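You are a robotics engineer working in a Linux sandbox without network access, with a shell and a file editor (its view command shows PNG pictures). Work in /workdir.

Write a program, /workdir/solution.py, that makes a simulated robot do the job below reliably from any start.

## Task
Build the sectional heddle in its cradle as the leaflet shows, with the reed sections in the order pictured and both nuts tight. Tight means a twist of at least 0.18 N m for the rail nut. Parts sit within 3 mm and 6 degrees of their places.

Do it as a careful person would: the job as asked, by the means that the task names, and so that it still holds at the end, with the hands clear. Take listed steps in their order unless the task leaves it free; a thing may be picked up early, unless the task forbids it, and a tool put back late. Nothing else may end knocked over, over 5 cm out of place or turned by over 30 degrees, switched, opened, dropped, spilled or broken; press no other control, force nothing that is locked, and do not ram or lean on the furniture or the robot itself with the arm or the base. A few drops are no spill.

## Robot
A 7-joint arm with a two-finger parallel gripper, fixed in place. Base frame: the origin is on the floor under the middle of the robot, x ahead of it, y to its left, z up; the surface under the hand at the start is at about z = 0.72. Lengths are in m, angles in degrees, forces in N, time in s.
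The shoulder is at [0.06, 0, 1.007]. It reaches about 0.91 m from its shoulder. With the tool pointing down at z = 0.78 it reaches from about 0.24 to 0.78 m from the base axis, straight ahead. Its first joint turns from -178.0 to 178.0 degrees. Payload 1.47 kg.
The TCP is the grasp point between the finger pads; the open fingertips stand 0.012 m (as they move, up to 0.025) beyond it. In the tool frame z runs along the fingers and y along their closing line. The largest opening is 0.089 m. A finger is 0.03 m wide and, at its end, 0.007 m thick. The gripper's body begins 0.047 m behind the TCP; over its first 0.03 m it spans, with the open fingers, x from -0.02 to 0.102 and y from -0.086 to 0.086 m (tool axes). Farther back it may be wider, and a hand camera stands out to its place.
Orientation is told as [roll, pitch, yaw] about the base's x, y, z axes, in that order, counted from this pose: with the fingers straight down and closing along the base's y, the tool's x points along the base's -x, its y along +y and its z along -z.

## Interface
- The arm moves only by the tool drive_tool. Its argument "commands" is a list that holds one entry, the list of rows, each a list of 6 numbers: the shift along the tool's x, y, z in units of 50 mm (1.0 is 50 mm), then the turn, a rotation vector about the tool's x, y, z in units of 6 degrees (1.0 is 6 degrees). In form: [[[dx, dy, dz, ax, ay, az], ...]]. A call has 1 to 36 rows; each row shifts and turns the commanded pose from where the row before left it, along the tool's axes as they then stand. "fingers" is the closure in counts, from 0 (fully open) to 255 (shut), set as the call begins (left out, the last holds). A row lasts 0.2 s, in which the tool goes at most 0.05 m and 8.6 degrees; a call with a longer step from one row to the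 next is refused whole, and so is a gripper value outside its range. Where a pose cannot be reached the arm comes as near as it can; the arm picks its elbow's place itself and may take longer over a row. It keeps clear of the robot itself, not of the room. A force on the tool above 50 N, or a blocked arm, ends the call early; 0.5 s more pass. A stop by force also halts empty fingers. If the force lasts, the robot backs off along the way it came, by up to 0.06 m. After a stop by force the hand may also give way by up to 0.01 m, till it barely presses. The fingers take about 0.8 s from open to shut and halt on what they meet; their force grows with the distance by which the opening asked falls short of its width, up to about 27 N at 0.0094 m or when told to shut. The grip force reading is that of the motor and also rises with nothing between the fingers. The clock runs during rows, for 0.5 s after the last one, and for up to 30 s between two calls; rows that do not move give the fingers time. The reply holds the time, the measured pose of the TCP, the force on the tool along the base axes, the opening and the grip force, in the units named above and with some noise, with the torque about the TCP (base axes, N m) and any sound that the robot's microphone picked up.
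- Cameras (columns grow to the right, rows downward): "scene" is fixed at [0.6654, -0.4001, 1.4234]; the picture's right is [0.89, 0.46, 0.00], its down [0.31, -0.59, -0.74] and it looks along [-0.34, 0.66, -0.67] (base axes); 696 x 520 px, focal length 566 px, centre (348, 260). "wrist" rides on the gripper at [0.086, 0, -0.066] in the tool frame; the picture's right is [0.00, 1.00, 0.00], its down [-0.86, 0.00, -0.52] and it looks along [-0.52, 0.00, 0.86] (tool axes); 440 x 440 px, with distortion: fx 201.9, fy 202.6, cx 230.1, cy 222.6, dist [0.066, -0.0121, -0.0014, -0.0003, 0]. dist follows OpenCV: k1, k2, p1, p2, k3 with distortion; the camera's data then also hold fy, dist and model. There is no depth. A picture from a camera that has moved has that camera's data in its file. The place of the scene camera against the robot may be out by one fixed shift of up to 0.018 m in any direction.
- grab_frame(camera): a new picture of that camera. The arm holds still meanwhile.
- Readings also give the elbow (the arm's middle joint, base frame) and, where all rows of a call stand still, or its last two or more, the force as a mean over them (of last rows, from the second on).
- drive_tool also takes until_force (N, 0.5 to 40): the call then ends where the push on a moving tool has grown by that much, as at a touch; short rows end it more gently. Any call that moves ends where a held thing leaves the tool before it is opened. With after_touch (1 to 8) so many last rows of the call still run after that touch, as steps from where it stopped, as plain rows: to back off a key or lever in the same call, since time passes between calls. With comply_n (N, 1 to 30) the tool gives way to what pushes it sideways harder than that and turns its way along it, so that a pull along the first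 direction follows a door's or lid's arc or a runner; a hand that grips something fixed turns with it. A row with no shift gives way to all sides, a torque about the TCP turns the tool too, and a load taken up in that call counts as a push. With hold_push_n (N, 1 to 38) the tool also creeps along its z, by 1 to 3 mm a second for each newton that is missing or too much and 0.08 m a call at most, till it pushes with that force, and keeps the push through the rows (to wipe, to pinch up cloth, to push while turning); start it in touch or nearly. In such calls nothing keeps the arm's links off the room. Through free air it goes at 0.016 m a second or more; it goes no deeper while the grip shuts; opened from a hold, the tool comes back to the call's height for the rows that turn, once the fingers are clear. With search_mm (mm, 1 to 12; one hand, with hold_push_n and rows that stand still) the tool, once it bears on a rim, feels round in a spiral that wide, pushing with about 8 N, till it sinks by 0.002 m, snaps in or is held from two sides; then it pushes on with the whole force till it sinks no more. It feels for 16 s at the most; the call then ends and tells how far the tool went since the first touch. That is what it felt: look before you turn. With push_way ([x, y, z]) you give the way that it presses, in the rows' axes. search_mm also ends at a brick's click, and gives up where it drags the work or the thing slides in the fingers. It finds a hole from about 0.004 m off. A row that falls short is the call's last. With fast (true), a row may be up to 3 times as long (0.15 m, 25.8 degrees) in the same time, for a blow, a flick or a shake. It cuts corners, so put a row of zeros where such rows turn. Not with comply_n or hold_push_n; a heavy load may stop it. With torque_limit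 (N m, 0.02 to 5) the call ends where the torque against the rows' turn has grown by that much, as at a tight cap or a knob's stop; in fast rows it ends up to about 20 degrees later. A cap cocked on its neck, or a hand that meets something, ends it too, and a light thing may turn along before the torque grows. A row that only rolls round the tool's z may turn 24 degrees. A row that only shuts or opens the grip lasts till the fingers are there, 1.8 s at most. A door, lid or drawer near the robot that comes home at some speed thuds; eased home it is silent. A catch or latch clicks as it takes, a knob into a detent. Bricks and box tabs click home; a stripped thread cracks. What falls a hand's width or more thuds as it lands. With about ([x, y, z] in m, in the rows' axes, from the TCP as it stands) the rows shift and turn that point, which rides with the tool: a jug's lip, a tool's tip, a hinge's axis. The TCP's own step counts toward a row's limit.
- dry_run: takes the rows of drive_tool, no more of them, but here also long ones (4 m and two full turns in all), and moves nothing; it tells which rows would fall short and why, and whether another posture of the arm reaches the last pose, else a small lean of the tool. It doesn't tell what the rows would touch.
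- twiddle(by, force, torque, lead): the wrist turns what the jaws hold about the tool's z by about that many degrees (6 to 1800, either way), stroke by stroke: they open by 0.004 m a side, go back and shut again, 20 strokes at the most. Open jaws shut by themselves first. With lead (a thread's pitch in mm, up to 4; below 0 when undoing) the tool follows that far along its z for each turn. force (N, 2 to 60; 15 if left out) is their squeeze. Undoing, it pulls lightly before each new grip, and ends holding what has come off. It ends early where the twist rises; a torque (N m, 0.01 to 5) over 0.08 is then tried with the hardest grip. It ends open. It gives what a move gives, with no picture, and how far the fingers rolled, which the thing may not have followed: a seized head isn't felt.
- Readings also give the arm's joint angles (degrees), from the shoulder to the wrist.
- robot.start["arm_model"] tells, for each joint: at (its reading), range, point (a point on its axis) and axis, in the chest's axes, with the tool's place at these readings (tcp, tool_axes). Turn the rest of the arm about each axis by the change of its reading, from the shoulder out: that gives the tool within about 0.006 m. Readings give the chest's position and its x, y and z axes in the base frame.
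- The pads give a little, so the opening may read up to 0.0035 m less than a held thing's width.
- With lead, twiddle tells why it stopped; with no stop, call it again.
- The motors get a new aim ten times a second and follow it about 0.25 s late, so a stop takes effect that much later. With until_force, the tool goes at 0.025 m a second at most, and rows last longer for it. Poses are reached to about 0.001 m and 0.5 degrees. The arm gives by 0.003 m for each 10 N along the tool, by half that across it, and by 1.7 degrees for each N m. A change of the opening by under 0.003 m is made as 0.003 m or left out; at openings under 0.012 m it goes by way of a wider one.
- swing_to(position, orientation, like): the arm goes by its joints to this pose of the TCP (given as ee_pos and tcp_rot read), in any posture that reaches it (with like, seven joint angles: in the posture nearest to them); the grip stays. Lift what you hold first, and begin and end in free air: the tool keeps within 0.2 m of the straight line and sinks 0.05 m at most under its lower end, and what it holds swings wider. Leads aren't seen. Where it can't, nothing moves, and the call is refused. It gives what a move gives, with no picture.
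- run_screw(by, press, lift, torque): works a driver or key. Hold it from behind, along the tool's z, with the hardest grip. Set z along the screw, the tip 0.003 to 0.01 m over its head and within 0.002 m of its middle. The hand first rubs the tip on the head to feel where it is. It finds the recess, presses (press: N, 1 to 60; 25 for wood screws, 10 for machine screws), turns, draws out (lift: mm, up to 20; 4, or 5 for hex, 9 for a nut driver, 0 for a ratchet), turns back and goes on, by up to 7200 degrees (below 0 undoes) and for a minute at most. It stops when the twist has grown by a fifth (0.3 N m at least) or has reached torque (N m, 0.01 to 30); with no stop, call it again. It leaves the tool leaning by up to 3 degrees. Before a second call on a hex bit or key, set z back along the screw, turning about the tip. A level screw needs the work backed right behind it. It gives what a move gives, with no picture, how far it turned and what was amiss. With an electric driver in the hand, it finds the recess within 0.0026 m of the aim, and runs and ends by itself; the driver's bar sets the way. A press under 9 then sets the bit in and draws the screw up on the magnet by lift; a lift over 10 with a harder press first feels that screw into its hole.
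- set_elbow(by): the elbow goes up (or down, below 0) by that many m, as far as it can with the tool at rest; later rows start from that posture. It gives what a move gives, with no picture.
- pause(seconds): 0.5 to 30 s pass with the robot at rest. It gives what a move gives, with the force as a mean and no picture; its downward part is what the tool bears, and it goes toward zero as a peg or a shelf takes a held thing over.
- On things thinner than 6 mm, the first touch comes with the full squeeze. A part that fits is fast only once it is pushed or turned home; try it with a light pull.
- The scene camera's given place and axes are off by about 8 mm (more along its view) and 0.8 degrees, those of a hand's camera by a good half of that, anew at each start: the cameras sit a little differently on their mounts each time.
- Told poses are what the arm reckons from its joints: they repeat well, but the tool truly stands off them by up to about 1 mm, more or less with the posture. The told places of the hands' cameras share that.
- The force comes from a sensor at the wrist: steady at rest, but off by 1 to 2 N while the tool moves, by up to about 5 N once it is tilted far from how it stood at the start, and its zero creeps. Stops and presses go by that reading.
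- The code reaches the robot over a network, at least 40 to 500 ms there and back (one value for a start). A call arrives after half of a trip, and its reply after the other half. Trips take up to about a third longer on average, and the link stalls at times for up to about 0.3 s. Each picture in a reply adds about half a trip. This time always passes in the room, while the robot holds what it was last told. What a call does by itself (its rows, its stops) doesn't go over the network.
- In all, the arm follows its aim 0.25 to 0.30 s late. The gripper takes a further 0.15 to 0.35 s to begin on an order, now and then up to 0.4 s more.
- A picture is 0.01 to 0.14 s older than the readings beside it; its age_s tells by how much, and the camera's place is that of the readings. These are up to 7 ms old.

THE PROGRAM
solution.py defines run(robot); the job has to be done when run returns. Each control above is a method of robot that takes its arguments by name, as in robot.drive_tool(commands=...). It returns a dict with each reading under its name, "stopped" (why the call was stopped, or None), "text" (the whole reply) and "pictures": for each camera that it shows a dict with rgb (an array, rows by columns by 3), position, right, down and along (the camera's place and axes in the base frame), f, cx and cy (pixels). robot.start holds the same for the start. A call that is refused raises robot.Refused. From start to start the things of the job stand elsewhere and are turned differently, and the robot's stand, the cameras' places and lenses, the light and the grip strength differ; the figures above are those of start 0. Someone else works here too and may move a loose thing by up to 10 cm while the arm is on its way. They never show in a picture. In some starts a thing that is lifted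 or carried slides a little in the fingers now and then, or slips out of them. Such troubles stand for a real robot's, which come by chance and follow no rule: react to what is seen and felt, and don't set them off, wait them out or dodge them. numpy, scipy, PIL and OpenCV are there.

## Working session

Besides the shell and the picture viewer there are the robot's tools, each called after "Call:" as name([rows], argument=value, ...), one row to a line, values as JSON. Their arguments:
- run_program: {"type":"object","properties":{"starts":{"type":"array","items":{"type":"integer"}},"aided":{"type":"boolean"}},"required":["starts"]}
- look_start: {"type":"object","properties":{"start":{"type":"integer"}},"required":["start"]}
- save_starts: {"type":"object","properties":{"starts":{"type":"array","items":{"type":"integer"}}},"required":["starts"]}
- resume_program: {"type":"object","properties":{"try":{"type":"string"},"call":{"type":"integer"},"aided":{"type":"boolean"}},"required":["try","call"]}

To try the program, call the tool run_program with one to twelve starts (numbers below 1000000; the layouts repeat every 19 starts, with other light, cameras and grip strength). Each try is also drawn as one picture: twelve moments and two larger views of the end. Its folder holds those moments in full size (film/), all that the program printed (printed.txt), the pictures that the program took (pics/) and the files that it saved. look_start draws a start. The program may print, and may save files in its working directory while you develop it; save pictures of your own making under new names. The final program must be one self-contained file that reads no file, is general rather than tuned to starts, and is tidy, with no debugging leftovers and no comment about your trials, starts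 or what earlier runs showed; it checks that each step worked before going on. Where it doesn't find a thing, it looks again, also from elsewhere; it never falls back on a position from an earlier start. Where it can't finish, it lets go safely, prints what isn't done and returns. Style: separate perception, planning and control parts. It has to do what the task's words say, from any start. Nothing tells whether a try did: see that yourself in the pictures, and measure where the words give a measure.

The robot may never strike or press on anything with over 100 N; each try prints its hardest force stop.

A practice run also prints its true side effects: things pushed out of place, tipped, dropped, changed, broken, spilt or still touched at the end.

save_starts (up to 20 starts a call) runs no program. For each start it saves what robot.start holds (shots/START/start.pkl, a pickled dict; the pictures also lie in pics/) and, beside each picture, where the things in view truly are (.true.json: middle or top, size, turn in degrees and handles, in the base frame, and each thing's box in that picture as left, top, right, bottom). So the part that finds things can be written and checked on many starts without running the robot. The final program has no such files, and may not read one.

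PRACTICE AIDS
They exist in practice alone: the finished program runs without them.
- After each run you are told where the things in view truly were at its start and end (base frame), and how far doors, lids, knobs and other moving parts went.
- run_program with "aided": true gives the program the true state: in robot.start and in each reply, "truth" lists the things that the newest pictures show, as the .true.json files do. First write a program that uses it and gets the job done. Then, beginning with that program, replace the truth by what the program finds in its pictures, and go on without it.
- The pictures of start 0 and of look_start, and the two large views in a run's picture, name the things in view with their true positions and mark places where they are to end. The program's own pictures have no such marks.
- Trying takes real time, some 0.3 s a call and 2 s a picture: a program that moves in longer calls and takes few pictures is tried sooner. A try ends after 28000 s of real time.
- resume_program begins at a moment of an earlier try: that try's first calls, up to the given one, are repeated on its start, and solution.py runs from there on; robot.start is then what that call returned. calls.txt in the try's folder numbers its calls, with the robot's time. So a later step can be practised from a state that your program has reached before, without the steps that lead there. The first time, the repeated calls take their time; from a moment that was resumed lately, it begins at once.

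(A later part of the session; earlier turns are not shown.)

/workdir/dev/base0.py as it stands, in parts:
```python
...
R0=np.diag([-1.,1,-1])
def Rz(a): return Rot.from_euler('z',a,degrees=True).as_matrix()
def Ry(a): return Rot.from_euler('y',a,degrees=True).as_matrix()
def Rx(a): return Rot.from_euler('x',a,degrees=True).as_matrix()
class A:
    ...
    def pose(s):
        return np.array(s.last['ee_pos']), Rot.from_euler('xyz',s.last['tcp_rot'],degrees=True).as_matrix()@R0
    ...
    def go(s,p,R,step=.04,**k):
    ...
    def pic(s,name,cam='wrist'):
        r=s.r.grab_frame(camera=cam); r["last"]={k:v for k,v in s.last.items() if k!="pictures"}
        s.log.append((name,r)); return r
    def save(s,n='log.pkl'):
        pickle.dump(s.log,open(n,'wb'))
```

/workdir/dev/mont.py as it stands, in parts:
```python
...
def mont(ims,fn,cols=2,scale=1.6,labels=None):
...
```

View /workdir/v/b.png

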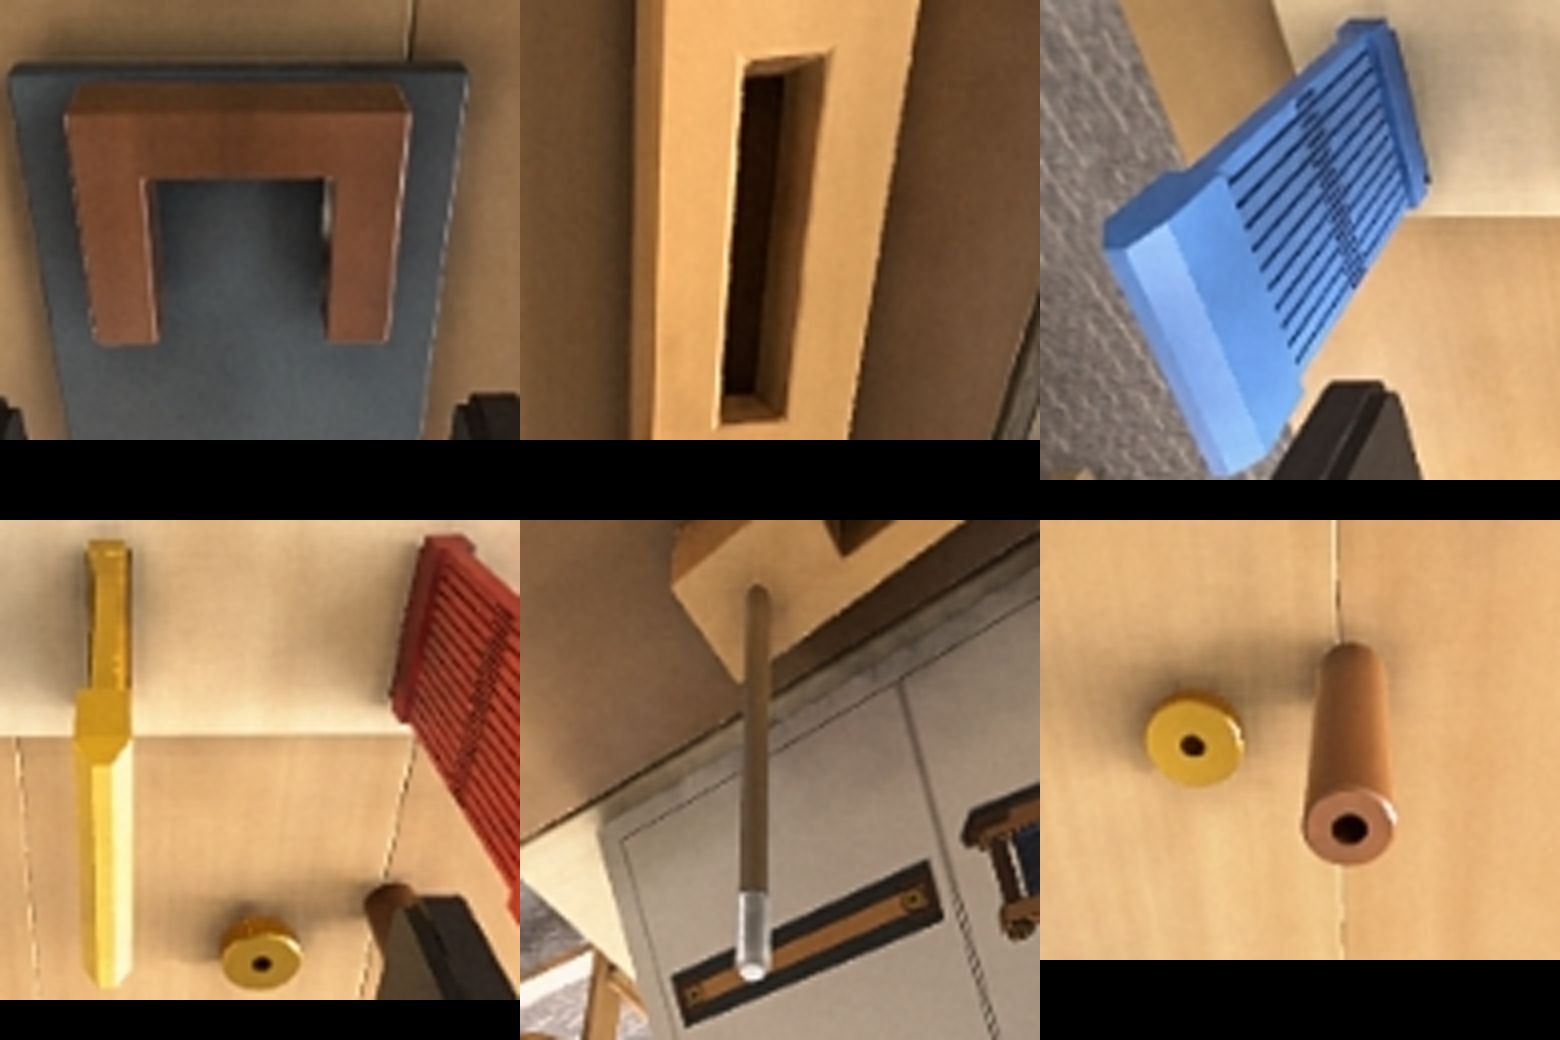

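View /workdir/v/a.png

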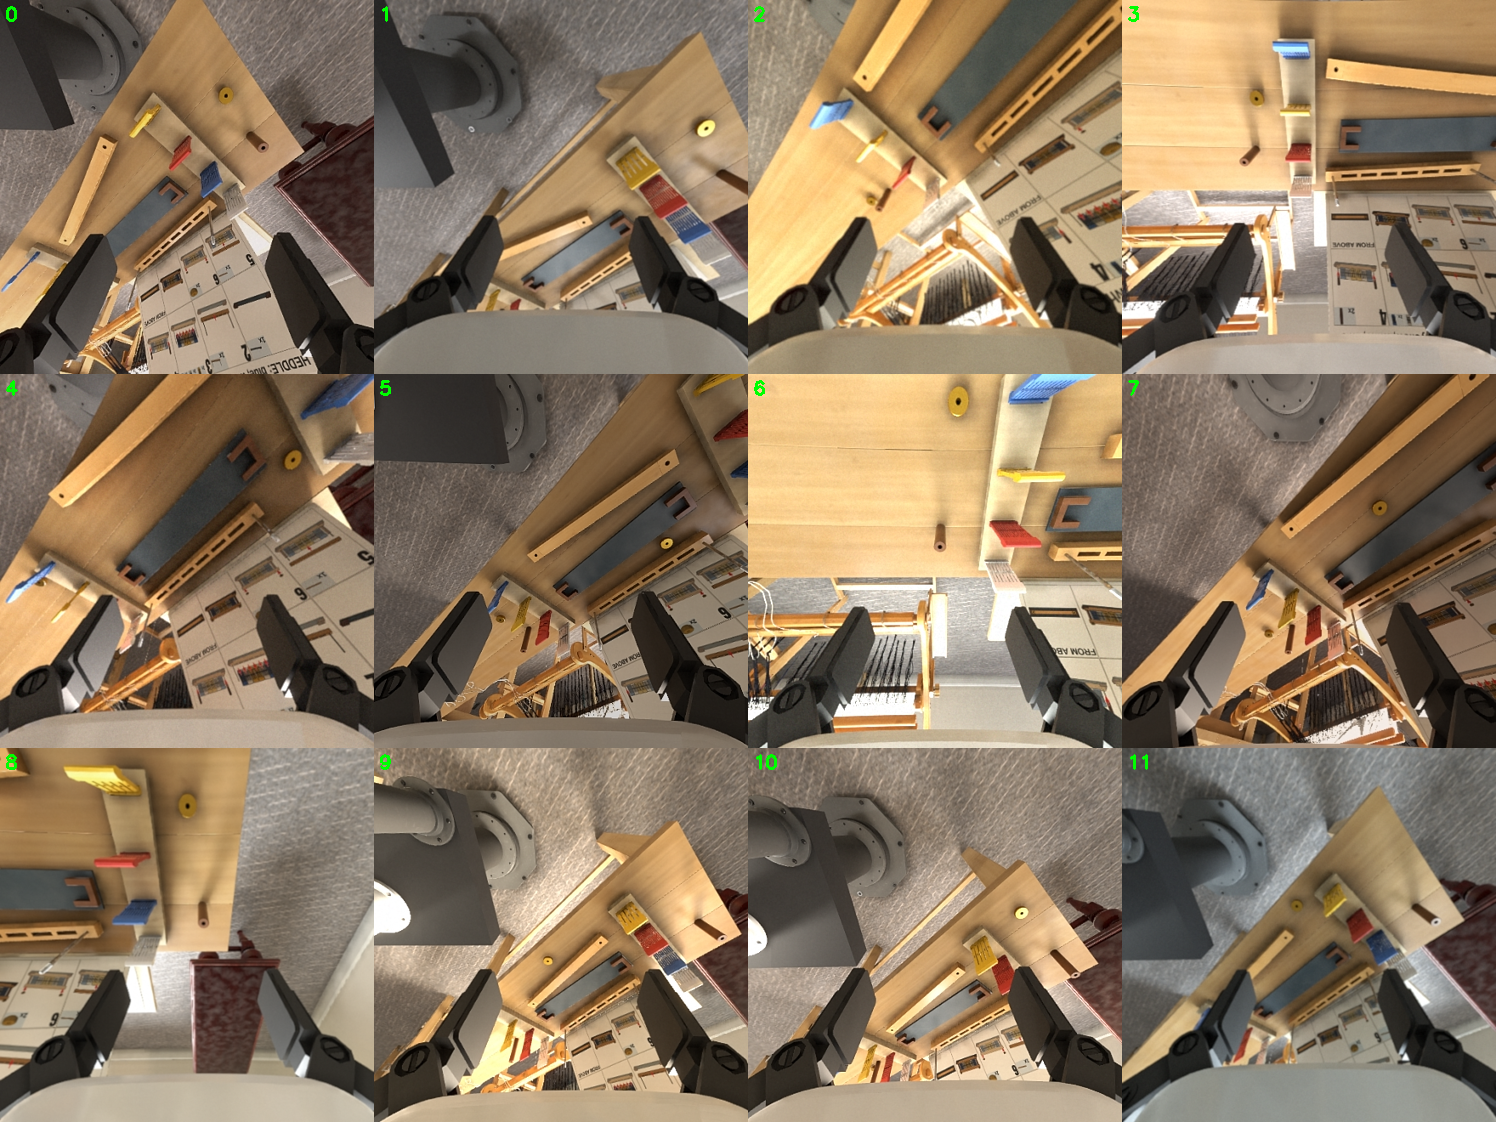

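```bash
cd /workdir; cat > dev/ba0.py <<'EOF'
import pickle,sys,glob
sys.path.insert(0,'dev')
from base0 import *
from scipy.optimize import least_squares
np.set_printoptions(precision=3,suppress=True,linewidth=200)
L=pickle.load(open(sys.argv[1],'rb'))
L=[(n,r) for n,r in L if 'wrist' in r['pictures']]
V=[]
for n,r in L:
    p=r['pictures']['wrist'];l=r['last']
    R=Rot.from_euler('xyz',l['tcp_rot'],degrees=True).as_matrix()@R0
    C=np.array([p['right'],p['down'],p['along']]).T
    print(n,(R.T@(p['position']-l['ee_pos']))*1000,np.degrees(Rot.from_matrix(R.T@C).as_rotvec()),p['age_s'])
    V.append((p,R,np.array(l['ee_pos']),Rot.from_matrix(C).as_matrix()))
p=V[0][0]
K=np.array([[p['f'],0,p['cx']],[0,p['fy'],p['cy']],[0,0,1]]);D=np.array(p['dist'])
sift=cv2.SIFT_create(contrastThreshold=.02)
F=[]
for p,R,t,C in V:
    g=cv2.cvtColor(p['rgb'],cv2.COLOR_RGB2GRAY)
    k,d=sift.detectAndCompute(g,(cv2.erode((cv2.blur(g,(7,7))>60).astype(np.uint8),np.ones((5,5)))))
    F.append((np.array([a.pt for a in k])-.25,d))
M=[]
bf=cv2.BFMatcher()
for i in range(len(V)):
  for j in range(i):
    m=[a for a,b in bf.knnMatch(F[i][1],F[j][1],k=2) if a.distance<.7*b.distance]
    for a in m:
        M.append((i,j,*F[i][0][a.queryIdx],*F[j][0][a.trainIdx]))
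M=np.array(M);print(len(M))
I=M[:,0].astype(int);J=M[:,1].astype(int)
def res(x,mode,per=False):
    K2=K.copy();K2[0,0]*=1+x[6];K2[1,1]*=1+x[6];K2[0,2]+=x[7]*100;K2[1,2]+=x[8]*100
    D2=D.copy();D2[0]+=x[9]
    a=cv2.undistortPointsIter(M[:,None,2:4].copy(),K2,D2,None,None,(3,20,1e-9))[:,0];b=cv2.undistortPointsIter(M[:,None,4:6].copy(),K2,D2,None,None,(3,20,1e-9))[:,0]
    dR=Rot.from_rotvec(x[3:6]).as_matrix()
    if mode=='cam':
        Cs=np.array([v[3]@dR for v in V]);ts=np.array([v[0]['position']+v[3]@x[:3] for v in V])
    else:
        m=V[0][1].T@V[0][3]
        Cs=np.array([v[1]@m@dR for v in V]);ts=np.array([v[2]+v[1]@(np.array([.086,0,-.066])+m@x[:3]) for v in V])
    ra=np.einsum('nij,nj->ni',Cs[I],np.c_[a,np.ones(len(a))]);rb=np.einsum('nij,nj->ni',Cs[J],np.c_[b,np.ones(len(a))])
    ra/=np.linalg.norm(ra,axis=1)[:,None];rb/=np.linalg.norm(rb,axis=1)[:,None]
    t=ts[J]-ts[I];t/=np.linalg.norm(t,axis=1)[:,None]
    n1=np.cross(t,ra);n2=np.cross(t,rb)
    return (n1*rb).sum(1)/np.sqrt((n1**2).sum(1)+(n2**2).sum(1))*200
for mode in ['cam','tool']:
  for n in [6,7,10]:
    x=np.zeros(n)
    for fs in [3,1,.3]:
        x=least_squares(lambda x:res(np.r_[x,np.zeros(10-n)],mode),x,loss='cauchy',f_scale=fs,x_scale=.01).x
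    r=res(np.r_[x,np.zeros(10-n)],mode)
    print(mode,n,x[:3]*1000,np.degrees(x[3:6]),x[6:],np.median(abs(r)),(abs(r)<1).mean(),np.std(r[abs(r)<1]))
EOF
python3 dev/ba0.py runs/004_start0/log.pkl
```

```text
a [ 85.889   0.337 -65.75 ] [-24.562 -24.491  87.546] 0.023
b [ 85.386   0.601 -66.658] [-24.521 -24.427  87.648] 0.023
c [ 86.498   0.212 -65.791] [-24.459 -24.465  87.52 ] 0.035
d [ 85.726   0.485 -66.152] [-24.503 -24.374  87.597] 0.015
cradle_end [ 86.004  -0.062 -66.3  ] [-24.581 -24.355  87.657] 0.029
cradle_end2 [ 85.488   0.927 -66.   ] [-24.5   -24.629  87.667] 0.031
pockets [ 86.036   0.476 -66.303] [-24.531 -24.367  87.595] 0.034
x [ 85.205   0.916 -66.951] [-24.463 -24.401  87.701] 0.024
stud [ 84.995   0.276 -66.   ] [-24.603 -24.509  87.691] 0.037
x [ 85.304   0.149 -65.849] [-24.51  -24.553  87.649] 0.04
reedtop [ 85.754   0.309 -66.2  ] [-24.514 -24.423  87.61 ] 0.027
post [ 86.377   0.662 -66.1  ] [-24.648 -24.426  87.593] 0.04
reed [ 85.616  -0.079 -66.251] [-24.398 -24.545  87.712] 0.025
reed [ 86.14    0.097 -66.702] [-24.433 -24.56   87.583] 0.029
leaf [ 85.748  -0.694 -65.75 ] [-24.409 -24.589  87.603] 0.039
leaf [ 85.605  -0.077 -66.399] [-24.566 -24.359  87.526] 0.019
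back [ 86.947   0.933 -66.344] [-24.385 -24.313  87.721] 0.016
back [ 86.923  -0.823 -66.196] [-24.364 -24.37   87.524] 0.026
4198
cam 6 [ 2.569 -0.779 10.712] [-0.162  0.317  0.352] [] 1.2278297414825816 0.4933301572177227 0.24503061088236885
cam 7 [ 2.584 -0.715 10.913] [-0.151  0.316  0.35 ] [-0.001] 1.2232632974659774 0.49213911386374465 0.2400297639818122
cam 10 [ 2.557 -0.831 10.781] [-0.145  0.251  0.348] [-0.    -0.004 -0.001 -0.   ] 1.222076957245092 0.4928537398761315 0.24262249736265706
tool 6 [3.744 0.318 9.766] [0.051 0.154 0.184] [] 1.255411683088186 0.48808956646021917 0.28920384032244567
tool 7 [3.731 0.236 9.99 ] [0.049 0.157 0.184] [-0.001] 1.2559571240432024 0.4876131491186279 0.28720359094917985
tool 10 [3.712 0.391 9.74 ] [0.035 0.154 0.186] [-0.001 -0.     0.001  0.002] 1.248383307439976 0.4878513577894235 0.28761309800643364
```

```bash
cd /workdir; cat dev/base0.py > solution.py; cat >> solution.py <<'EOF'
def run(robot):
    np.set_printoptions(precision=2,suppress=True,linewidth=200)
    a=A(robot)
    C=np.array([.417,.304,0]); Y=-45
    def P(u,v,z): return C+Rz(Y)@np.array([u,v,z])
    def O(yaw,tilt=0): return Rz(Y+yaw)@R0@Ry(tilt)
    Mr=np.array([[0,1,0],[-.8557,0,-.5175],[-.5175,0,.8557]]).T
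    def show(tag,pic=True):
        p,R=a.pose()
        s='%s ee %s rot %s F %s t %s'%(tag,Rz(-Y)@(p-C)*1000,np.degrees(Rot.from_matrix(O(0).T@R).as_rotvec()),a.last['wrist_force'],a.last['time'])
        if pic:
            q=a.pic(tag)['pictures']['wrist']
            Rc=Rot.from_matrix(np.array([q['right'],q['down'],q['along']]).T).as_matrix()@Mr.T
            s+=' cam %s %s'%(Rz(-Y)@(q['position']-Rc@np.array([.086,0,-.0662])-C)*1000,np.degrees(Rot.from_matrix(O(0).T@Rc).as_rotvec()))
        print(s)
    def rows(r,**k):
        a.last=robot.drive_tool(commands=[r],**k)
    a.go(P(0,0,.9),O(0)); show('arr')
    for i in range(3):
        a.last=robot.pause(seconds=.5); show('pause')
    for i in range(3):
        rows([[0]*6]); show('zero')
    for i in range(6):
        rows([[0,.004,0,0,0,0]]); show('y+.2')
    for i in range(6):
        rows([[0,-.004,0,0,0,0]]); show('y-.2')
    for i in range(3):
        rows([[.01,0,0,0,0,0]]); show('x+.5')
    for i in range(3):
        rows([[-.01,0,0,0,0,0]]); show('x-.5')
    for i in range(3):
        rows([[0,0,.8,0,0,0]]); show('z+40')
    for i in range(3):
        rows([[0,0,-.8,0,0,0]]); show('z-40')
    rows([[.8,0,0,0,0,0]]*3+[[0]*6]*2); show('x+120')
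    rows([[-.8,0,0,0,0,0]]*3+[[0]*6]*2); show('x-120')
    rows([[-.8,0,0,0,0,0]]*3+[[0]*6]*2); show('x-120')
    rows([[.8,0,0,0,0,0]]*3+[[0]*6]*2); show('x+120')
    a.go(P(0,0,.77),O(0),fingers=255); show('low')
    rows([[0,0,.1,0,0,0]]*8,until_force=3); show('touch'); print(a.last['text'])
    rows([[0]*6]*2); show('zero')
    rows([[0,0,-.1,0,0,0]]); show('up5')
    rows([[0,0,.02,0,0,0]]*8,until_force=2); show('touch'); print(a.last['text'])
    rows([[0,0,-.6,0,0,0]]); show('up30')
    print(robot.dry_run(commands=[[[0,0,-1,0,0,0],[10,0,0,0,0,0],[-30,0,0,0,0,0]]]))
    a.save()
EOF
```

```text
(no output)
```

Call:
run_program(starts=[0])

```text
start 0: the program ran to its end; ended at 64 s after 83 calls; force stops 0; side effects: none; picture: runs/005_start0/film.png
truly, at the start (base frame, m): studded rail middle [0.453, 0.405, 0.789], turned -41.0 degrees; blue reed section middle [0.24, 0.502, 0.775], turned -45.0 degrees; white reed section middle [0.668, 0.181, 0.775], turned -45.0 degrees; yellow reed section middle [0.134, 0.396, 0.775], turned -45.0 degrees; yellow reed section middle [0.562, 0.074, 0.775], turned -45.0 degrees; white reed section middle [0.293, 0.555, 0.775], turned -45.0 degrees; blue reed section middle [0.509, 0.021, 0.775], turned -45.0 degrees; end post middle [0.177, 0.587, 0.759], turned -45.0 degrees; end post middle [0.7, 0.064, 0.759], turned -45.0 degrees; grooved rail middle [0.32, 0.211, 0.731], turned 146.0 degrees; rail nut middle [0.105, 0.529, 0.726], turned -154.0 degrees; rail nut middle [0.681, 0.023, 0.726], turned -113.0 degrees; red reed section middle [0.187, 0.449, 0.775], turned -45.0 degrees; heddle cradle middle [0.417, 0.304, 0.73], turned -45.0 degrees
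truly, at the end (base frame, m): studded rail middle [0.453, 0.405, 0.789], turned -41.0 degrees; blue reed section middle [0.24, 0.502, 0.775], turned -45.0 degrees; white reed section middle [0.668, 0.181, 0.775], turned -45.0 degrees; yellow reed section middle [0.134, 0.396, 0.775], turned -45.0 degrees; yellow reed section middle [0.562, 0.074, 0.775], turned -45.0 degrees; blue reed section middle [0.509, 0.021, 0.775], turned -45.0 degrees; end post middle [0.7, 0.064, 0.759], turned -45.0 degrees; grooved rail middle [0.32, 0.211, 0.731], turned 146.0 degrees; rail nut middle [0.105, 0.529, 0.726], turned -154.0 degrees; rail nut middle [0.681, 0.023, 0.726], turned -113.0 degrees; heddle cradle middle [0.417, 0.304, 0.73], turned -45.0 degrees; sectional heddle leaflet middle [0.577, 0.483, 0.853], turned -44.0 degrees; red reed section middle [0.615, 0.128, 0.775], turned -45.0 degrees; red reed section middle [0.187, 0.449, 0.775], turned -45.0 degrees
.9 ] [-0.03  0.    0.17]
x+120 ee [  0.64  -0.64 900.4 ] rot [0.  0.  0.1] F [-0.4, 0.2, -0.4] t 52.5 cam [  0.79   0.11 900.49] [0.   0.   0.16]
go err [ 0.3 -0.1 -0.6] [-0.28  0.14 -0.2 ] None F [-0.3, 0.6, -0.4] gap 0.0 J [55.2, 20.1, -14.5, 128.4, 9.0, 32.6, -100.9] t 54.5 [] 0.9
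low ee [  0.28   0.14 769.4 ] rot [ 0.3 -0.1  0.2] F [-0.3, 0.6, -0.4] t 54.5 cam [  0.15   0.82 769.58] [ 0.14 -0.12  0.19]
touch ee [ -0.49   1.63 752.1 ] rot [ 0.  -0.1  0.2] F [-0.3, 0.2, 0.5] t 56.8 cam [ -0.27   1.92 752.18] [-0.09 -0.12  0.2 ]
time: 56.8
ee_pos: [0.4178, 0.3055, 0.7521]
tcp_rot: [0.0, -0.1, -45.2]
wrist_force: [-0.3, 0.2, 0.5]
ft_torque: [-0.04, -0.1, -0.01]
finger_gap: 0.0
grip_force: 20.9
joint angles: [54.2, 22.6, -13.2, 128.4, 10.0, 29.9, -101.5]
elbow: [0.1628, 0.1232, 1.258]
joints allow a turn about the tool's z of: [310.0, -120.0]
chest position: [0.0, 0.0001, 1.007]
chest axes: [[1.0, 0.0, 0.0], [0.0, 1.0, 0.0], [0.0, 0.0, 1.0]]
stopped in row 6: the force on the tool changed by as much as was asked; the commanded pose now lies on the row's line, as far along as the tool got
zero ee [ -0.85   0.42 751.9 ] rot [ 0.  -0.1  0.2] F [-0.7, 0.2, 0.1] t 58.3 cam [ -0.64   0.98 752.36] [-0.1  -0.11  0.22]
up5 ee [ -0.57   0.71 756.8 ] rot [-0.1 -0.1  0.2] F [-0.4, 0.4, -0.4] t 59.7 cam [ -0.41   1.35 757.08] [-0.11 -0.12  0.22]
touch ee [ -0.92   1.48 752.1 ] rot [ 0.  -0.1  0.2] F [-0.3, 0.1, 0.1] t 62.4 cam [ -0.51   2.   752.34] [-0.1  -0.09  0.2 ]
time: 62.4
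ee_pos: [0.4174, 0.3057, 0.7521]
tcp_rot: [0.0, -0.1, -45.2]
wrist_force: [-0.3, 0.1, 0.1]
ft_torque: [-0.01, -0.02, -0.01]
finger_gap: 0.0
grip_force: 20.2
joint angles: [54.0, 22.6, -12.9, 128.5, 9.9, 29.8, -101.4]
elbow: [0.1628, 0.122, 1.2581]
joints allow a turn about the tool's z of: [310.0, -120.0]
chest position: [0.0, 0.0001, 1.007]
chest axes: [[1.0, 0.0, 0.0], [0.0, 1.0, 0.0], [0.0, 0.0, 1.0]]
stopped in row 8: the force on the tool changed by as much as was asked; the commanded pose now lies on the row's line, as far along as the tool got
up30 ee [ -0.71   0.14 782.  ] rot [-0.1 -0.1  0.2] F [-0.3, 0.4, -0.2] t 63.7 cam [ -0.62   1.52 782.68] [-0.15 -0.12  0.19]
{'stopped': None, 'text': 'would fall short: row 3 (row 3: the arm is stretched; short by 0.489 m and 0.0 degrees; no clear posture reaches the last pose from here)', 'would fall short': 'row 3 (row 3: the arm is stretched; short by 0.489 m and 0.0 degrees; no clear posture reaches the last pose from here)', 'pictures': {}}
```

```bash
cd /workdir; cat runs/005*/printed.txt
```

```text
go err [ 0.9 -0.2  0.5] [ 0.    0.14 -0.2 ] None F [0.2, 0.3, -0.3] gap 0.0888 J [54.3, 4.6, -14.3, 123.2, 1.6, 52.5, -95.7] t 2.5 [] 1.3
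arr ee [  0.78   0.49 900.5 ] rot [0.1 0.1 0.2] F [0.2, 0.3, -0.3] t 2.5 cam [  1.34   0.7  900.27] [-0.01  0.02  0.25]
pause ee [  0.49   0.07 900.4 ] rot [0.  0.  0.1] F [-0.1, 0.4, -0.2] t 4.1 cam [  0.8    0.7  900.41] [-0.03 -0.01  0.17]
pause ee [  0.49   0.07 900.4 ] rot [0.  0.  0.1] F [-0.1, 0.2, -0.2] t 5.7 cam [  0.58   0.76 900.3 ] [-0.02  0.    0.17]
pause ee [  0.49   0.07 900.4 ] rot [0.  0.  0.1] F [-0.1, 0.2, -0.2] t 7.3 cam [  0.58   0.76 900.3 ] [-0.02  0.    0.17]
zero ee [  0.49   0.07 900.4 ] rot [0.  0.  0.1] F [-0.2, 0.3, -0.2] t 8.7 cam [  0.58   0.77 900.3 ] [-0.02 -0.    0.16]
zero ee [  0.49   0.07 900.4 ] rot [0.  0.  0.1] F [-0.1, 0.1, -0.1] t 10.1 cam [  0.58   0.76 900.3 ] [-0.02  0.    0.17]
zero ee [  0.49   0.07 900.4 ] rot [0.  0.  0.1] F [0.1, 0.2, -0.3] t 11.4 cam [  0.65   0.84 900.3 ] [-0.02  0.    0.16]
y+.2 ee [  0.49   0.07 900.4 ] rot [0.  0.  0.1] F [0.0, 0.2, -0.2] t 12.7 cam [  0.58   0.76 900.3 ] [-0.02  0.    0.17]
y+.2 ee [  0.49   0.07 900.4 ] rot [0.  0.  0.1] F [-0.2, 0.3, -0.2] t 14.1 cam [  0.58   0.76 900.3 ] [-0.02  0.    0.17]
y+.2 ee [  0.49   0.07 900.4 ] rot [0.  0.  0.1] F [-0.2, 0.3, -0.1] t 15.4 cam [  0.58   0.76 900.3 ] [-0.02  0.    0.17]
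y+.2 ee [  0.49   0.07 900.4 ] rot [0.  0.  0.1] F [-0.2, 0.3, -0.2] t 16.8 cam [  0.58   0.76 900.3 ] [-0.02  0.    0.17]
y+.2 ee [  0.78   1.06 900.4 ] rot [0.  0.  0.1] F [-0.3, 0.3, 0.1] t 18.1 cam [  0.87   1.62 900.41] [-0.01 -0.01  0.15]
y+.2 ee [  0.71   0.99 900.4 ] rot [0.  0.  0.1] F [-0.2, 0.4, 0.1] t 19.5 cam [  0.87   1.48 900.41] [-0.01 -0.01  0.16]
y-.2 ee [  0.78   1.06 900.4 ] rot [0.  0.  0.1] F [-0.2, 0.3, 0.1] t 20.8 cam [  0.8    1.55 900.4 ] [-0.01 -0.    0.15]
y-.2 ee [  0.71   0.99 900.4 ] rot [0.  0.  0.1] F [-0.3, 0.3, 0.1] t 22.2 cam [  0.87   1.48 900.41] [-0.01 -0.01  0.16]
y-.2 ee [  0.78   1.06 900.4 ] rot [0.  0.  0.1] F [-0.2, 0.3, 0.1] t 23.5 cam [  0.8    1.55 900.4 ] [-0.01 -0.    0.15]
y-.2 ee [  0.49  -0.07 900.3 ] rot [0.  0.  0.1] F [-0.1, 0.3, -0.1] t 24.9 cam [  0.45   0.62 900.31] [-0.01 -0.01  0.16]
y-.2 ee [  0.57   0.   900.3 ] rot [0.  0.  0.1] F [-0.1, 0.3, 0.0] t 26.2 cam [  0.45   0.61 900.31] [-0.01 -0.01  0.16]
y-.2 ee [  0.57   0.   900.3 ] rot [0.  0.  0.1] F [-0.1, 0.3, 0.0] t 27.6 cam [  0.45   0.61 900.31] [-0.01 -0.01  0.16]
x+.5 ee [ -0.28   0.42 900.4 ] rot [0.  0.  0.2] F [-0.3, 0.4, -0.1] t 28.9 cam [ -0.34   1.14 900.5 ] [-0.03  0.    0.16]
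x+.5 ee [ -0.42   0.42 900.3 ] rot [0.  0.  0.1] F [-0.3, 0.5, -0.1] t 30.3 cam [ -0.2    1.13 900.4 ] [-0.03  0.    0.16]
x+.5 ee [ -1.7   -0.14 900.2 ] rot [0.  0.  0.1] F [-0.2, 0.5, -0.2] t 31.6 cam [ -1.82   0.35 900.4 ] [-0.02 -0.    0.16]
x-.5 ee [ -0.85  -0.57 900.4 ] rot [0.  0.  0.1] F [-0.3, 0.3, -0.2] t 33.0 cam [ -0.49   0.25 900.48] [-0.02  0.01  0.18]
x-.5 ee [ -0.42   0.57 900.5 ] rot [0.  0.  0.1] F [-0.6, 0.3, -0.2] t 34.5 cam [ -0.32   1.12 900.62] [-0.01 -0.01  0.16]
x-.5 ee [  0.78  -0.07 900.4 ] rot [0.  0.  0.1] F [-0.4, 0.2, 0.0] t 35.8 cam [  0.57   0.59 900.59] [-0.    0.01  0.17]
z+40 ee [  0.71   0.14 860.6 ] rot [0.1 0.1 0.2] F [-0.5, 0.2, -0.5] t 37.2 cam [  0.84   0.39 860.46] [0.01 0.02 0.2 ]
z+40 ee [  0.57   0.28 820.6 ] rot [0.1 0.1 0.1] F [0.0, 0.4, -0.5] t 38.5 cam [  0.65   0.38 820.39] [0.   0.01 0.17]
z+40 ee [ -0.14  -0.14 780.1 ] rot [0.1 0.1 0.2] F [-0.2, 0.4, -0.3] t 39.9 cam [  0.07   0.06 780.17] [0.02 0.02 0.18]
z-40 ee [  0.57  -0.14 820.4 ] rot [0.  0.  0.1] F [-0.6, 0.2, -0.3] t 41.2 cam [  0.94   0.75 820.71] [-0.07 -0.01  0.16]
z-40 ee [  0.49  -0.07 860.4 ] rot [0.  0.  0.2] F [-0.5, 0.3, -0.4] t 42.5 cam [  0.57   0.79 860.49] [-0.04  0.01  0.17]
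z-40 ee [  0.21  -0.49 900.2 ] rot [0.  0.  0.1] F [-0.4, 0.5, -0.4] t 43.9 cam [  0.52   0.47 900.31] [-0.06 -0.01  0.16]
x+120 ee [-120.     -0.35  899.9 ] rot [0.  0.  0.1] F [-0.4, 0.3, -0.1] t 46.0 cam [-119.62    0.22  900.1 ] [-0.01 -0.    0.14]
x-120 ee [  0.42   0.28 900.4 ] rot [-0.   0.1  0.1] F [-0.4, 0.2, -0.1] t 48.2 cam [  0.65   0.82 900.39] [-0.01  0.    0.17]
x-120 ee [120.56  -0.21 900.6 ] rot [-0.   0.1  0.2] F [-0.4, 0.4, -0.4] t 50.3 cam [120.15   0.56 900.9 ] [-0.03  0.    0.17]
x+120 ee [  0.64  -0.64 900.4 ] rot [0.  0.  0.1] F [-0.4, 0.2, -0.4] t 52.5 cam [  0.79   0.11 900.49] [0.   0.   0.16]
go err [ 0.3 -0.1 -0.6] [-0.28  0.14 -0.2 ] None F [-0.3, 0.6, -0.4] gap 0.0 J [55.2, 20.1, -14.5, 128.4, 9.0, 32.6, -100.9] t 54.5 [] 0.9
low ee [  0.28   0.14 769.4 ] rot [ 0.3 -0.1  0.2] F [-0.3, 0.6, -0.4] t 54.5 cam [  0.15   0.82 769.58] [ 0.14 -0.12  0.19]
touch ee [ -0.49   1.63 752.1 ] rot [ 0.  -0.1  0.2] F [-0.3, 0.2, 0.5] t 56.8 cam [ -0.27   1.92 752.18] [-0.09 -0.12  0.2 ]
time: 56.8
ee_pos: [0.4178, 0.3055, 0.7521]
tcp_rot: [0.0, -0.1, -45.2]
wrist_force: [-0.3, 0.2, 0.5]
ft_torque: [-0.04, -0.1, -0.01]
finger_gap: 0.0
grip_force: 20.9
joint angles: [54.2, 22.6, -13.2, 128.4, 10.0, 29.9, -101.5]
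elbow: [0.1628, 0.1232, 1.258]
joints allow a turn about the tool's z of: [310.0, -120.0]
chest position: [0.0, 0.0001, 1.007]
chest axes: [[1.0, 0.0, 0.0], [0.0, 1.0, 0.0], [0.0, 0.0, 1.0]]
stopped in row 6: the force on the tool changed by as much as was asked; the commanded pose now lies on the row's line, as far along as the tool got
zero ee [ -0.85   0.42 751.9 ] rot [ 0.  -0.1  0.2] F [-0.7, 0.2, 0.1] t 58.3 cam [ -0.64   0.98 752.36] [-0.1  -0.11  0.22]
up5 ee [ -0.57   0.71 756.8 ] rot [-0.1 -0.1  0.2] F [-0.4, 0.4, -0.4] t 59.7 cam [ -0.41   1.35 757.08] [-0.11 -0.12  0.22]
touch ee [ -0.92   1.48 752.1 ] rot [ 0.  -0.1  0.2] F [-0.3, 0.1, 0.1] t 62.4 cam [ -0.51   2.   752.34] [-0.1  -0.09  0.2 ]
time: 62.4
ee_pos: [0.4174, 0.3057, 0.7521]
tcp_rot: [0.0, -0.1, -45.2]
wrist_force: [-0.3, 0.1, 0.1]
ft_torque: [-0.01, -0.02, -0.01]
finger_gap: 0.0
grip_force: 20.2
joint angles: [54.0, 22.6, -12.9, 128.5, 9.9, 29.8, -101.4]
elbow: [0.1628, 0.122, 1.2581]
joints allow a turn about the tool's z of: [310.0, -120.0]
chest position: [0.0, 0.0001, 1.007]
chest axes: [[1.0, 0.0, 0.0], [0.0, 1.0, 0.0], [0.0, 0.0, 1.0]]
stopped in row 8: the force on the tool changed by as much as was asked; the commanded pose now lies on the row's line, as far along as the tool got
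up30 ee [ -0.71   0.14 782.  ] rot [-0.1 -0.1  0.2] F [-0.3, 0.4, -0.2] t 63.7 cam [ -0.62   1.52 782.68] [-0.15 -0.12  0.19]
{'stopped': None, 'text': 'would fall short: row 3 (row 3: the arm is stretched; short by 0.489 m and 0.0 degrees; no clear posture reaches the last pose from here)', 'would fall short': 'row 3 (row 3: the arm is stretched; short by 0.489 m and 0.0 degrees; no clear posture reaches the last pose from here)', 'pictures': {}}
```

```bash
cd /workdir; cat > dev/rect0.py <<'EOF'
import pickle,sys
sys.path.insert(0,'dev')
from base0 import *
L=pickle.load(open('runs/004_start0/log.pkl','rb'))
dt=np.array([2.57,-.78,10.71])/1000;dR=Rot.from_rotvec(np.radians([-.162,.317,.352])).as_matrix()
def proj(p,P):
    C=Rot.from_matrix(np.array([p['right'],p['down'],p['along']]).T).as_matrix()
    q=(P-p['position']-C@dt)@(C@dR)
    x,y=q[...,0]/q[...,2],q[...,1]/q[...,2];k1,k2,p1,p2,_=p['dist'];r=x*x+y*y;s=1+k1*r+k2*r*r
    return np.stack([p['f']*(x*s+2*p1*x*y+p2*(r+2*x*x))+p['cx'],p['fy']*(y*s+p1*(r+2*y*y)+2*p2*x*y)+p['cy']],-1)
def rect(i,o,a,b,ra,rb,s=6,grid=10):
    p=L[i][1]['pictures']['wrist']
    A,B=np.meshgrid(np.arange(ra[0]*s,ra[1]*s)/s,np.arange(rb[0]*s,rb[1]*s)/s)
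    P=(np.array(o)+A[...,None]*np.array(a)+B[...,None]*np.array(b))/1000@Rz(-45).T+[.417,.304,0]
    uv=proj(p,P).astype(np.float32)
    im=cv2.remap(p['rgb'],uv[...,0],uv[...,1],cv2.INTER_CUBIC)
    for x in range(-(-ra[0]//grid)*grid,ra[1],grid):
        im[::4,(x-ra[0])*s]=(0,255,0);cv2.putText(im,str(x),((x-ra[0])*s+2,10),0,.35,(255,0,255),1)
    for y in range(-(-rb[0]//grid)*grid,rb[1],grid):
        im[(y-rb[0])*s,::4]=(0,255,0);cv2.putText(im,str(y),(2,(y-rb[0])*s-2),0,.35,(255,0,255),1)
    return im
if __name__=='__main__':
    from mont import mont
    c,s=np.cos(np.radians(4)),np.sin(np.radians(4))
    ims=[rect(4,[0,0,741],[1,0,0],[0,1,0],(-195,-115),(-45,45)),rect(4,[0,0,727],[1,0,0],[0,1,0],(-195,-115),(-45,45)),rect(10,[0,0,741],[1,0,0],[0,1,0],(115,195),(-45,45)),
    rect(6,[-45,96,742],[c,s,0],[-s,c,0],(-100,-20),(-20,20)),rect(4,[-45,96,742],[c,s,0],[-s,c,0],(-175,-95),(-20,20)),rect(8,[-45,96,742],[c,s,0],[-s,c,0],(40,120),(-20,20)),
    rect(13,[265,-139,0],[1,0,0],[0,0,-1],(-30,30),(-835,-725),5),rect(10,[265,-131,0],[1,0,0],[0,0,-1],(-30,30),(-835,-725),5),rect(10,[243,-60,0],[0,1,0],[0,0,-1],(-30,30),(-835,-725),5)]
    mont(ims,'v/a.png',3,1)
EOF
python3 dev/rect0.py
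```

```text
(no output)
```

View /workdir/v/a.png

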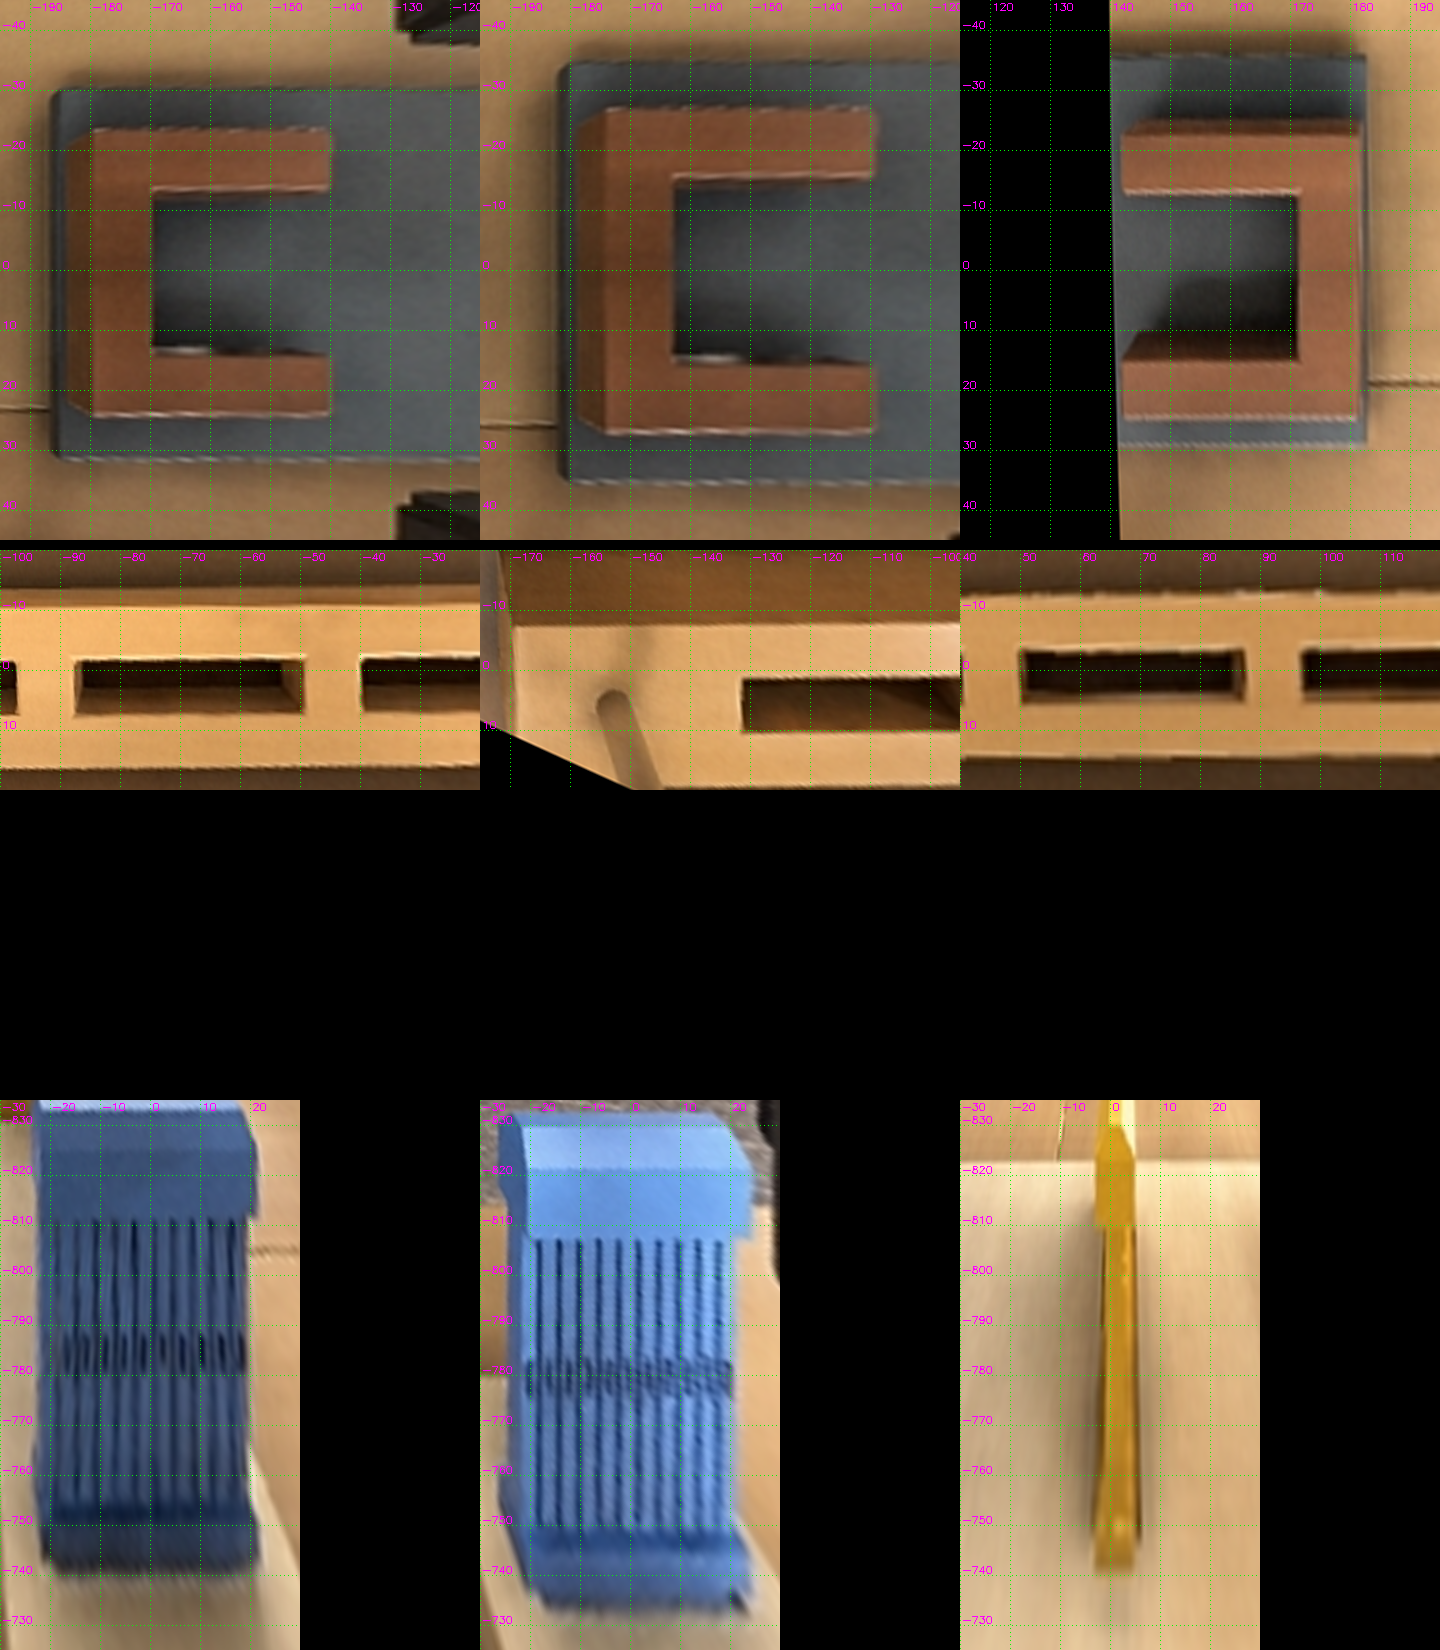

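```bash
cd /workdir; cat dev/base0.py > solution.py; cat >> solution.py <<'EOF'
def run(robot):
    np.set_printoptions(precision=2,suppress=True,linewidth=200)
    a=A(robot)
    C=np.array([.417,.304,0]); Y=-45
    def P(u,v,z): return C+Rz(Y)@np.array([u,v,z])
    def O(yaw,tilt=0): return Rz(Y+yaw)@R0@Ry(tilt)
    def rows(r,**k):
        a.last=robot.drive_tool(commands=[r],**k); print('rows',a.last['stopped'],a.last['ee_pos'],a.last['wrist_force'],a.last['ft_torque'],a.last['finger_gap'],a.last['grip_force'])
    def swing(p,R,**k):
        try:
            a.last=robot.swing_to(position=[float(x) for x in p],orientation=[float(x) for x in Rot.from_matrix(R@R0.T).as_euler('xyz',degrees=True)],**k)
            print('swing',a.last['stopped'],a.last['joint angles'],a.last['time'])
        except robot.Refused as e: print('refused',e)
    s=robot.start['pictures']['scene'];c,r,d,al=s['position'],s['right'],s['down'],s['along']
    B=Rot.from_matrix(np.array([-d,-al,r]).T).as_matrix()
    like=[0,0,0,110,0,70,-100]
    def home(p,R):
        swing(p,R,like=[float(np.degrees(np.arctan2(p[1],p[0]-.06)))]+like[1:])
    Z=[[0]*6]
    # empty gripper
    swing(c+.45*al+.09*r,B); rows(Z*3); a.pic('g_side','scene')
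    rows(Z*5,fingers=255); a.pic('g_side_shut','scene')
    rows([[0,0,0,0,0,3.75]]*4+Z*3); a.pic('g_front_shut','scene')
    rows(Z*5,fingers=130); a.pic('g_front_half','scene')
    rows(Z*5,fingers=0); a.pic('g_front_open','scene')
    # reed
    home(P(.265,-.06,.98),O(0))
    a.go(P(.265,-.06,.836),O(0),fingers=170); a.pic('pre')
    rows(Z*5,fingers=255); a.pic('grip')
    rows([[0,0,-.2,0,0,0]]*3+Z); a.pic('lift')
    rows([[0,0,-.8,0,0,0]]*3+Z); a.pic('lift')
    swing(c+.17*al-.06*r,B); rows(Z*3); a.pic('reed_face','scene'); a.pic('w')
    rows([[0,0,0,0,0,3.75]]*4+Z*3); a.pic('reed_edge','scene')
    home(P(.265,-.06,.98),O(0))
    a.go(P(.265,-.06,.86),O(0)); rows(Z*3); a.pic('back')
    rows([[0,0,.1,0,0,0]]*6,until_force=4); a.pic('back')
    rows(Z*4,fingers=170); rows([[0,0,-.8,0,0,0]]*3)
    # rail
    a.go(P(-.002,-.134,.9),O(11),fingers=120)
    a.go(P(-.002,-.134,.749),O(11)); a.pic('pre')
    rows(Z*5,fingers=255); a.pic('grip')
    rows([[0,0,-.2,0,0,0]]*3+Z*3); a.pic('lift')
    rows([[0,0,-.8,0,0,0]]*6+Z)
    B2=Rot.from_matrix(np.array([r,-d,-al]).T).as_matrix()
    swing(c+.36*al,B2); rows(Z*3); a.pic('rail_under','scene')
    p,R=a.pose()
    a.go(c+.18*al+.12*r,R);rows(Z*3); a.pic('rail_under','scene')
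    a.go(c+.18*al+.12*r,R@Rx(25));rows(Z*3); a.pic('rail_under','scene')
    a.go(c+.36*al,R)
    home(P(-.002,-.134,1.02),O(11))
    a.go(P(-.002,-.134,.76),O(11)); a.pic('back')
    rows([[0,0,.1,0,0,0]]*6,until_force=4)
    rows(Z*4,fingers=120); rows([[0,0,-.8,0,0,0]]*5)
    # nut
    a.go(P(.385,-.012,.95),O(0),fingers=120)
    a.go(P(.385,-.09,.95),O(-90),fingers=120)
    a.go(P(.385,-.012,.9),O(-180),fingers=120)
    # post
    a.go(P(.369,.03,.805),O(-180)); a.pic('pre')
    rows(Z*5,fingers=255); a.pic('grip')
    rows([[0,0,-.8,0,0,0]]*5+Z); a.pic('lift')
    B3=Rot.from_matrix(np.array([r,-d,-al]).T).as_matrix()
    swing(c+.2*al,B3); rows(Z*3); a.pic('post_under','scene')
    like[-1]=80
    home(P(.369,.1,1.0),O(-180))
    a.go(P(.369,.1,.815),O(-180))
    rows([[0,0,.1,0,0,0]]*6,until_force=4)
    rows(Z*4,fingers=120); rows([[0,0,-.8,0,0,0]]*2)
    a.go(P(.385,-.012,.88),O(-180),fingers=120)
    a.go(P(.385,-.012,.747),O(-180)); a.pic('pre')
    rows(Z*5,fingers=255); a.pic('grip')
    rows([[0,0,-.8,0,0,0]]*6+Z); a.pic('lift')
    swing(c+.13*al,B3); rows(Z*3); a.pic('nut_under','scene')
    a.save()
EOF
```

```text
(no output)
```

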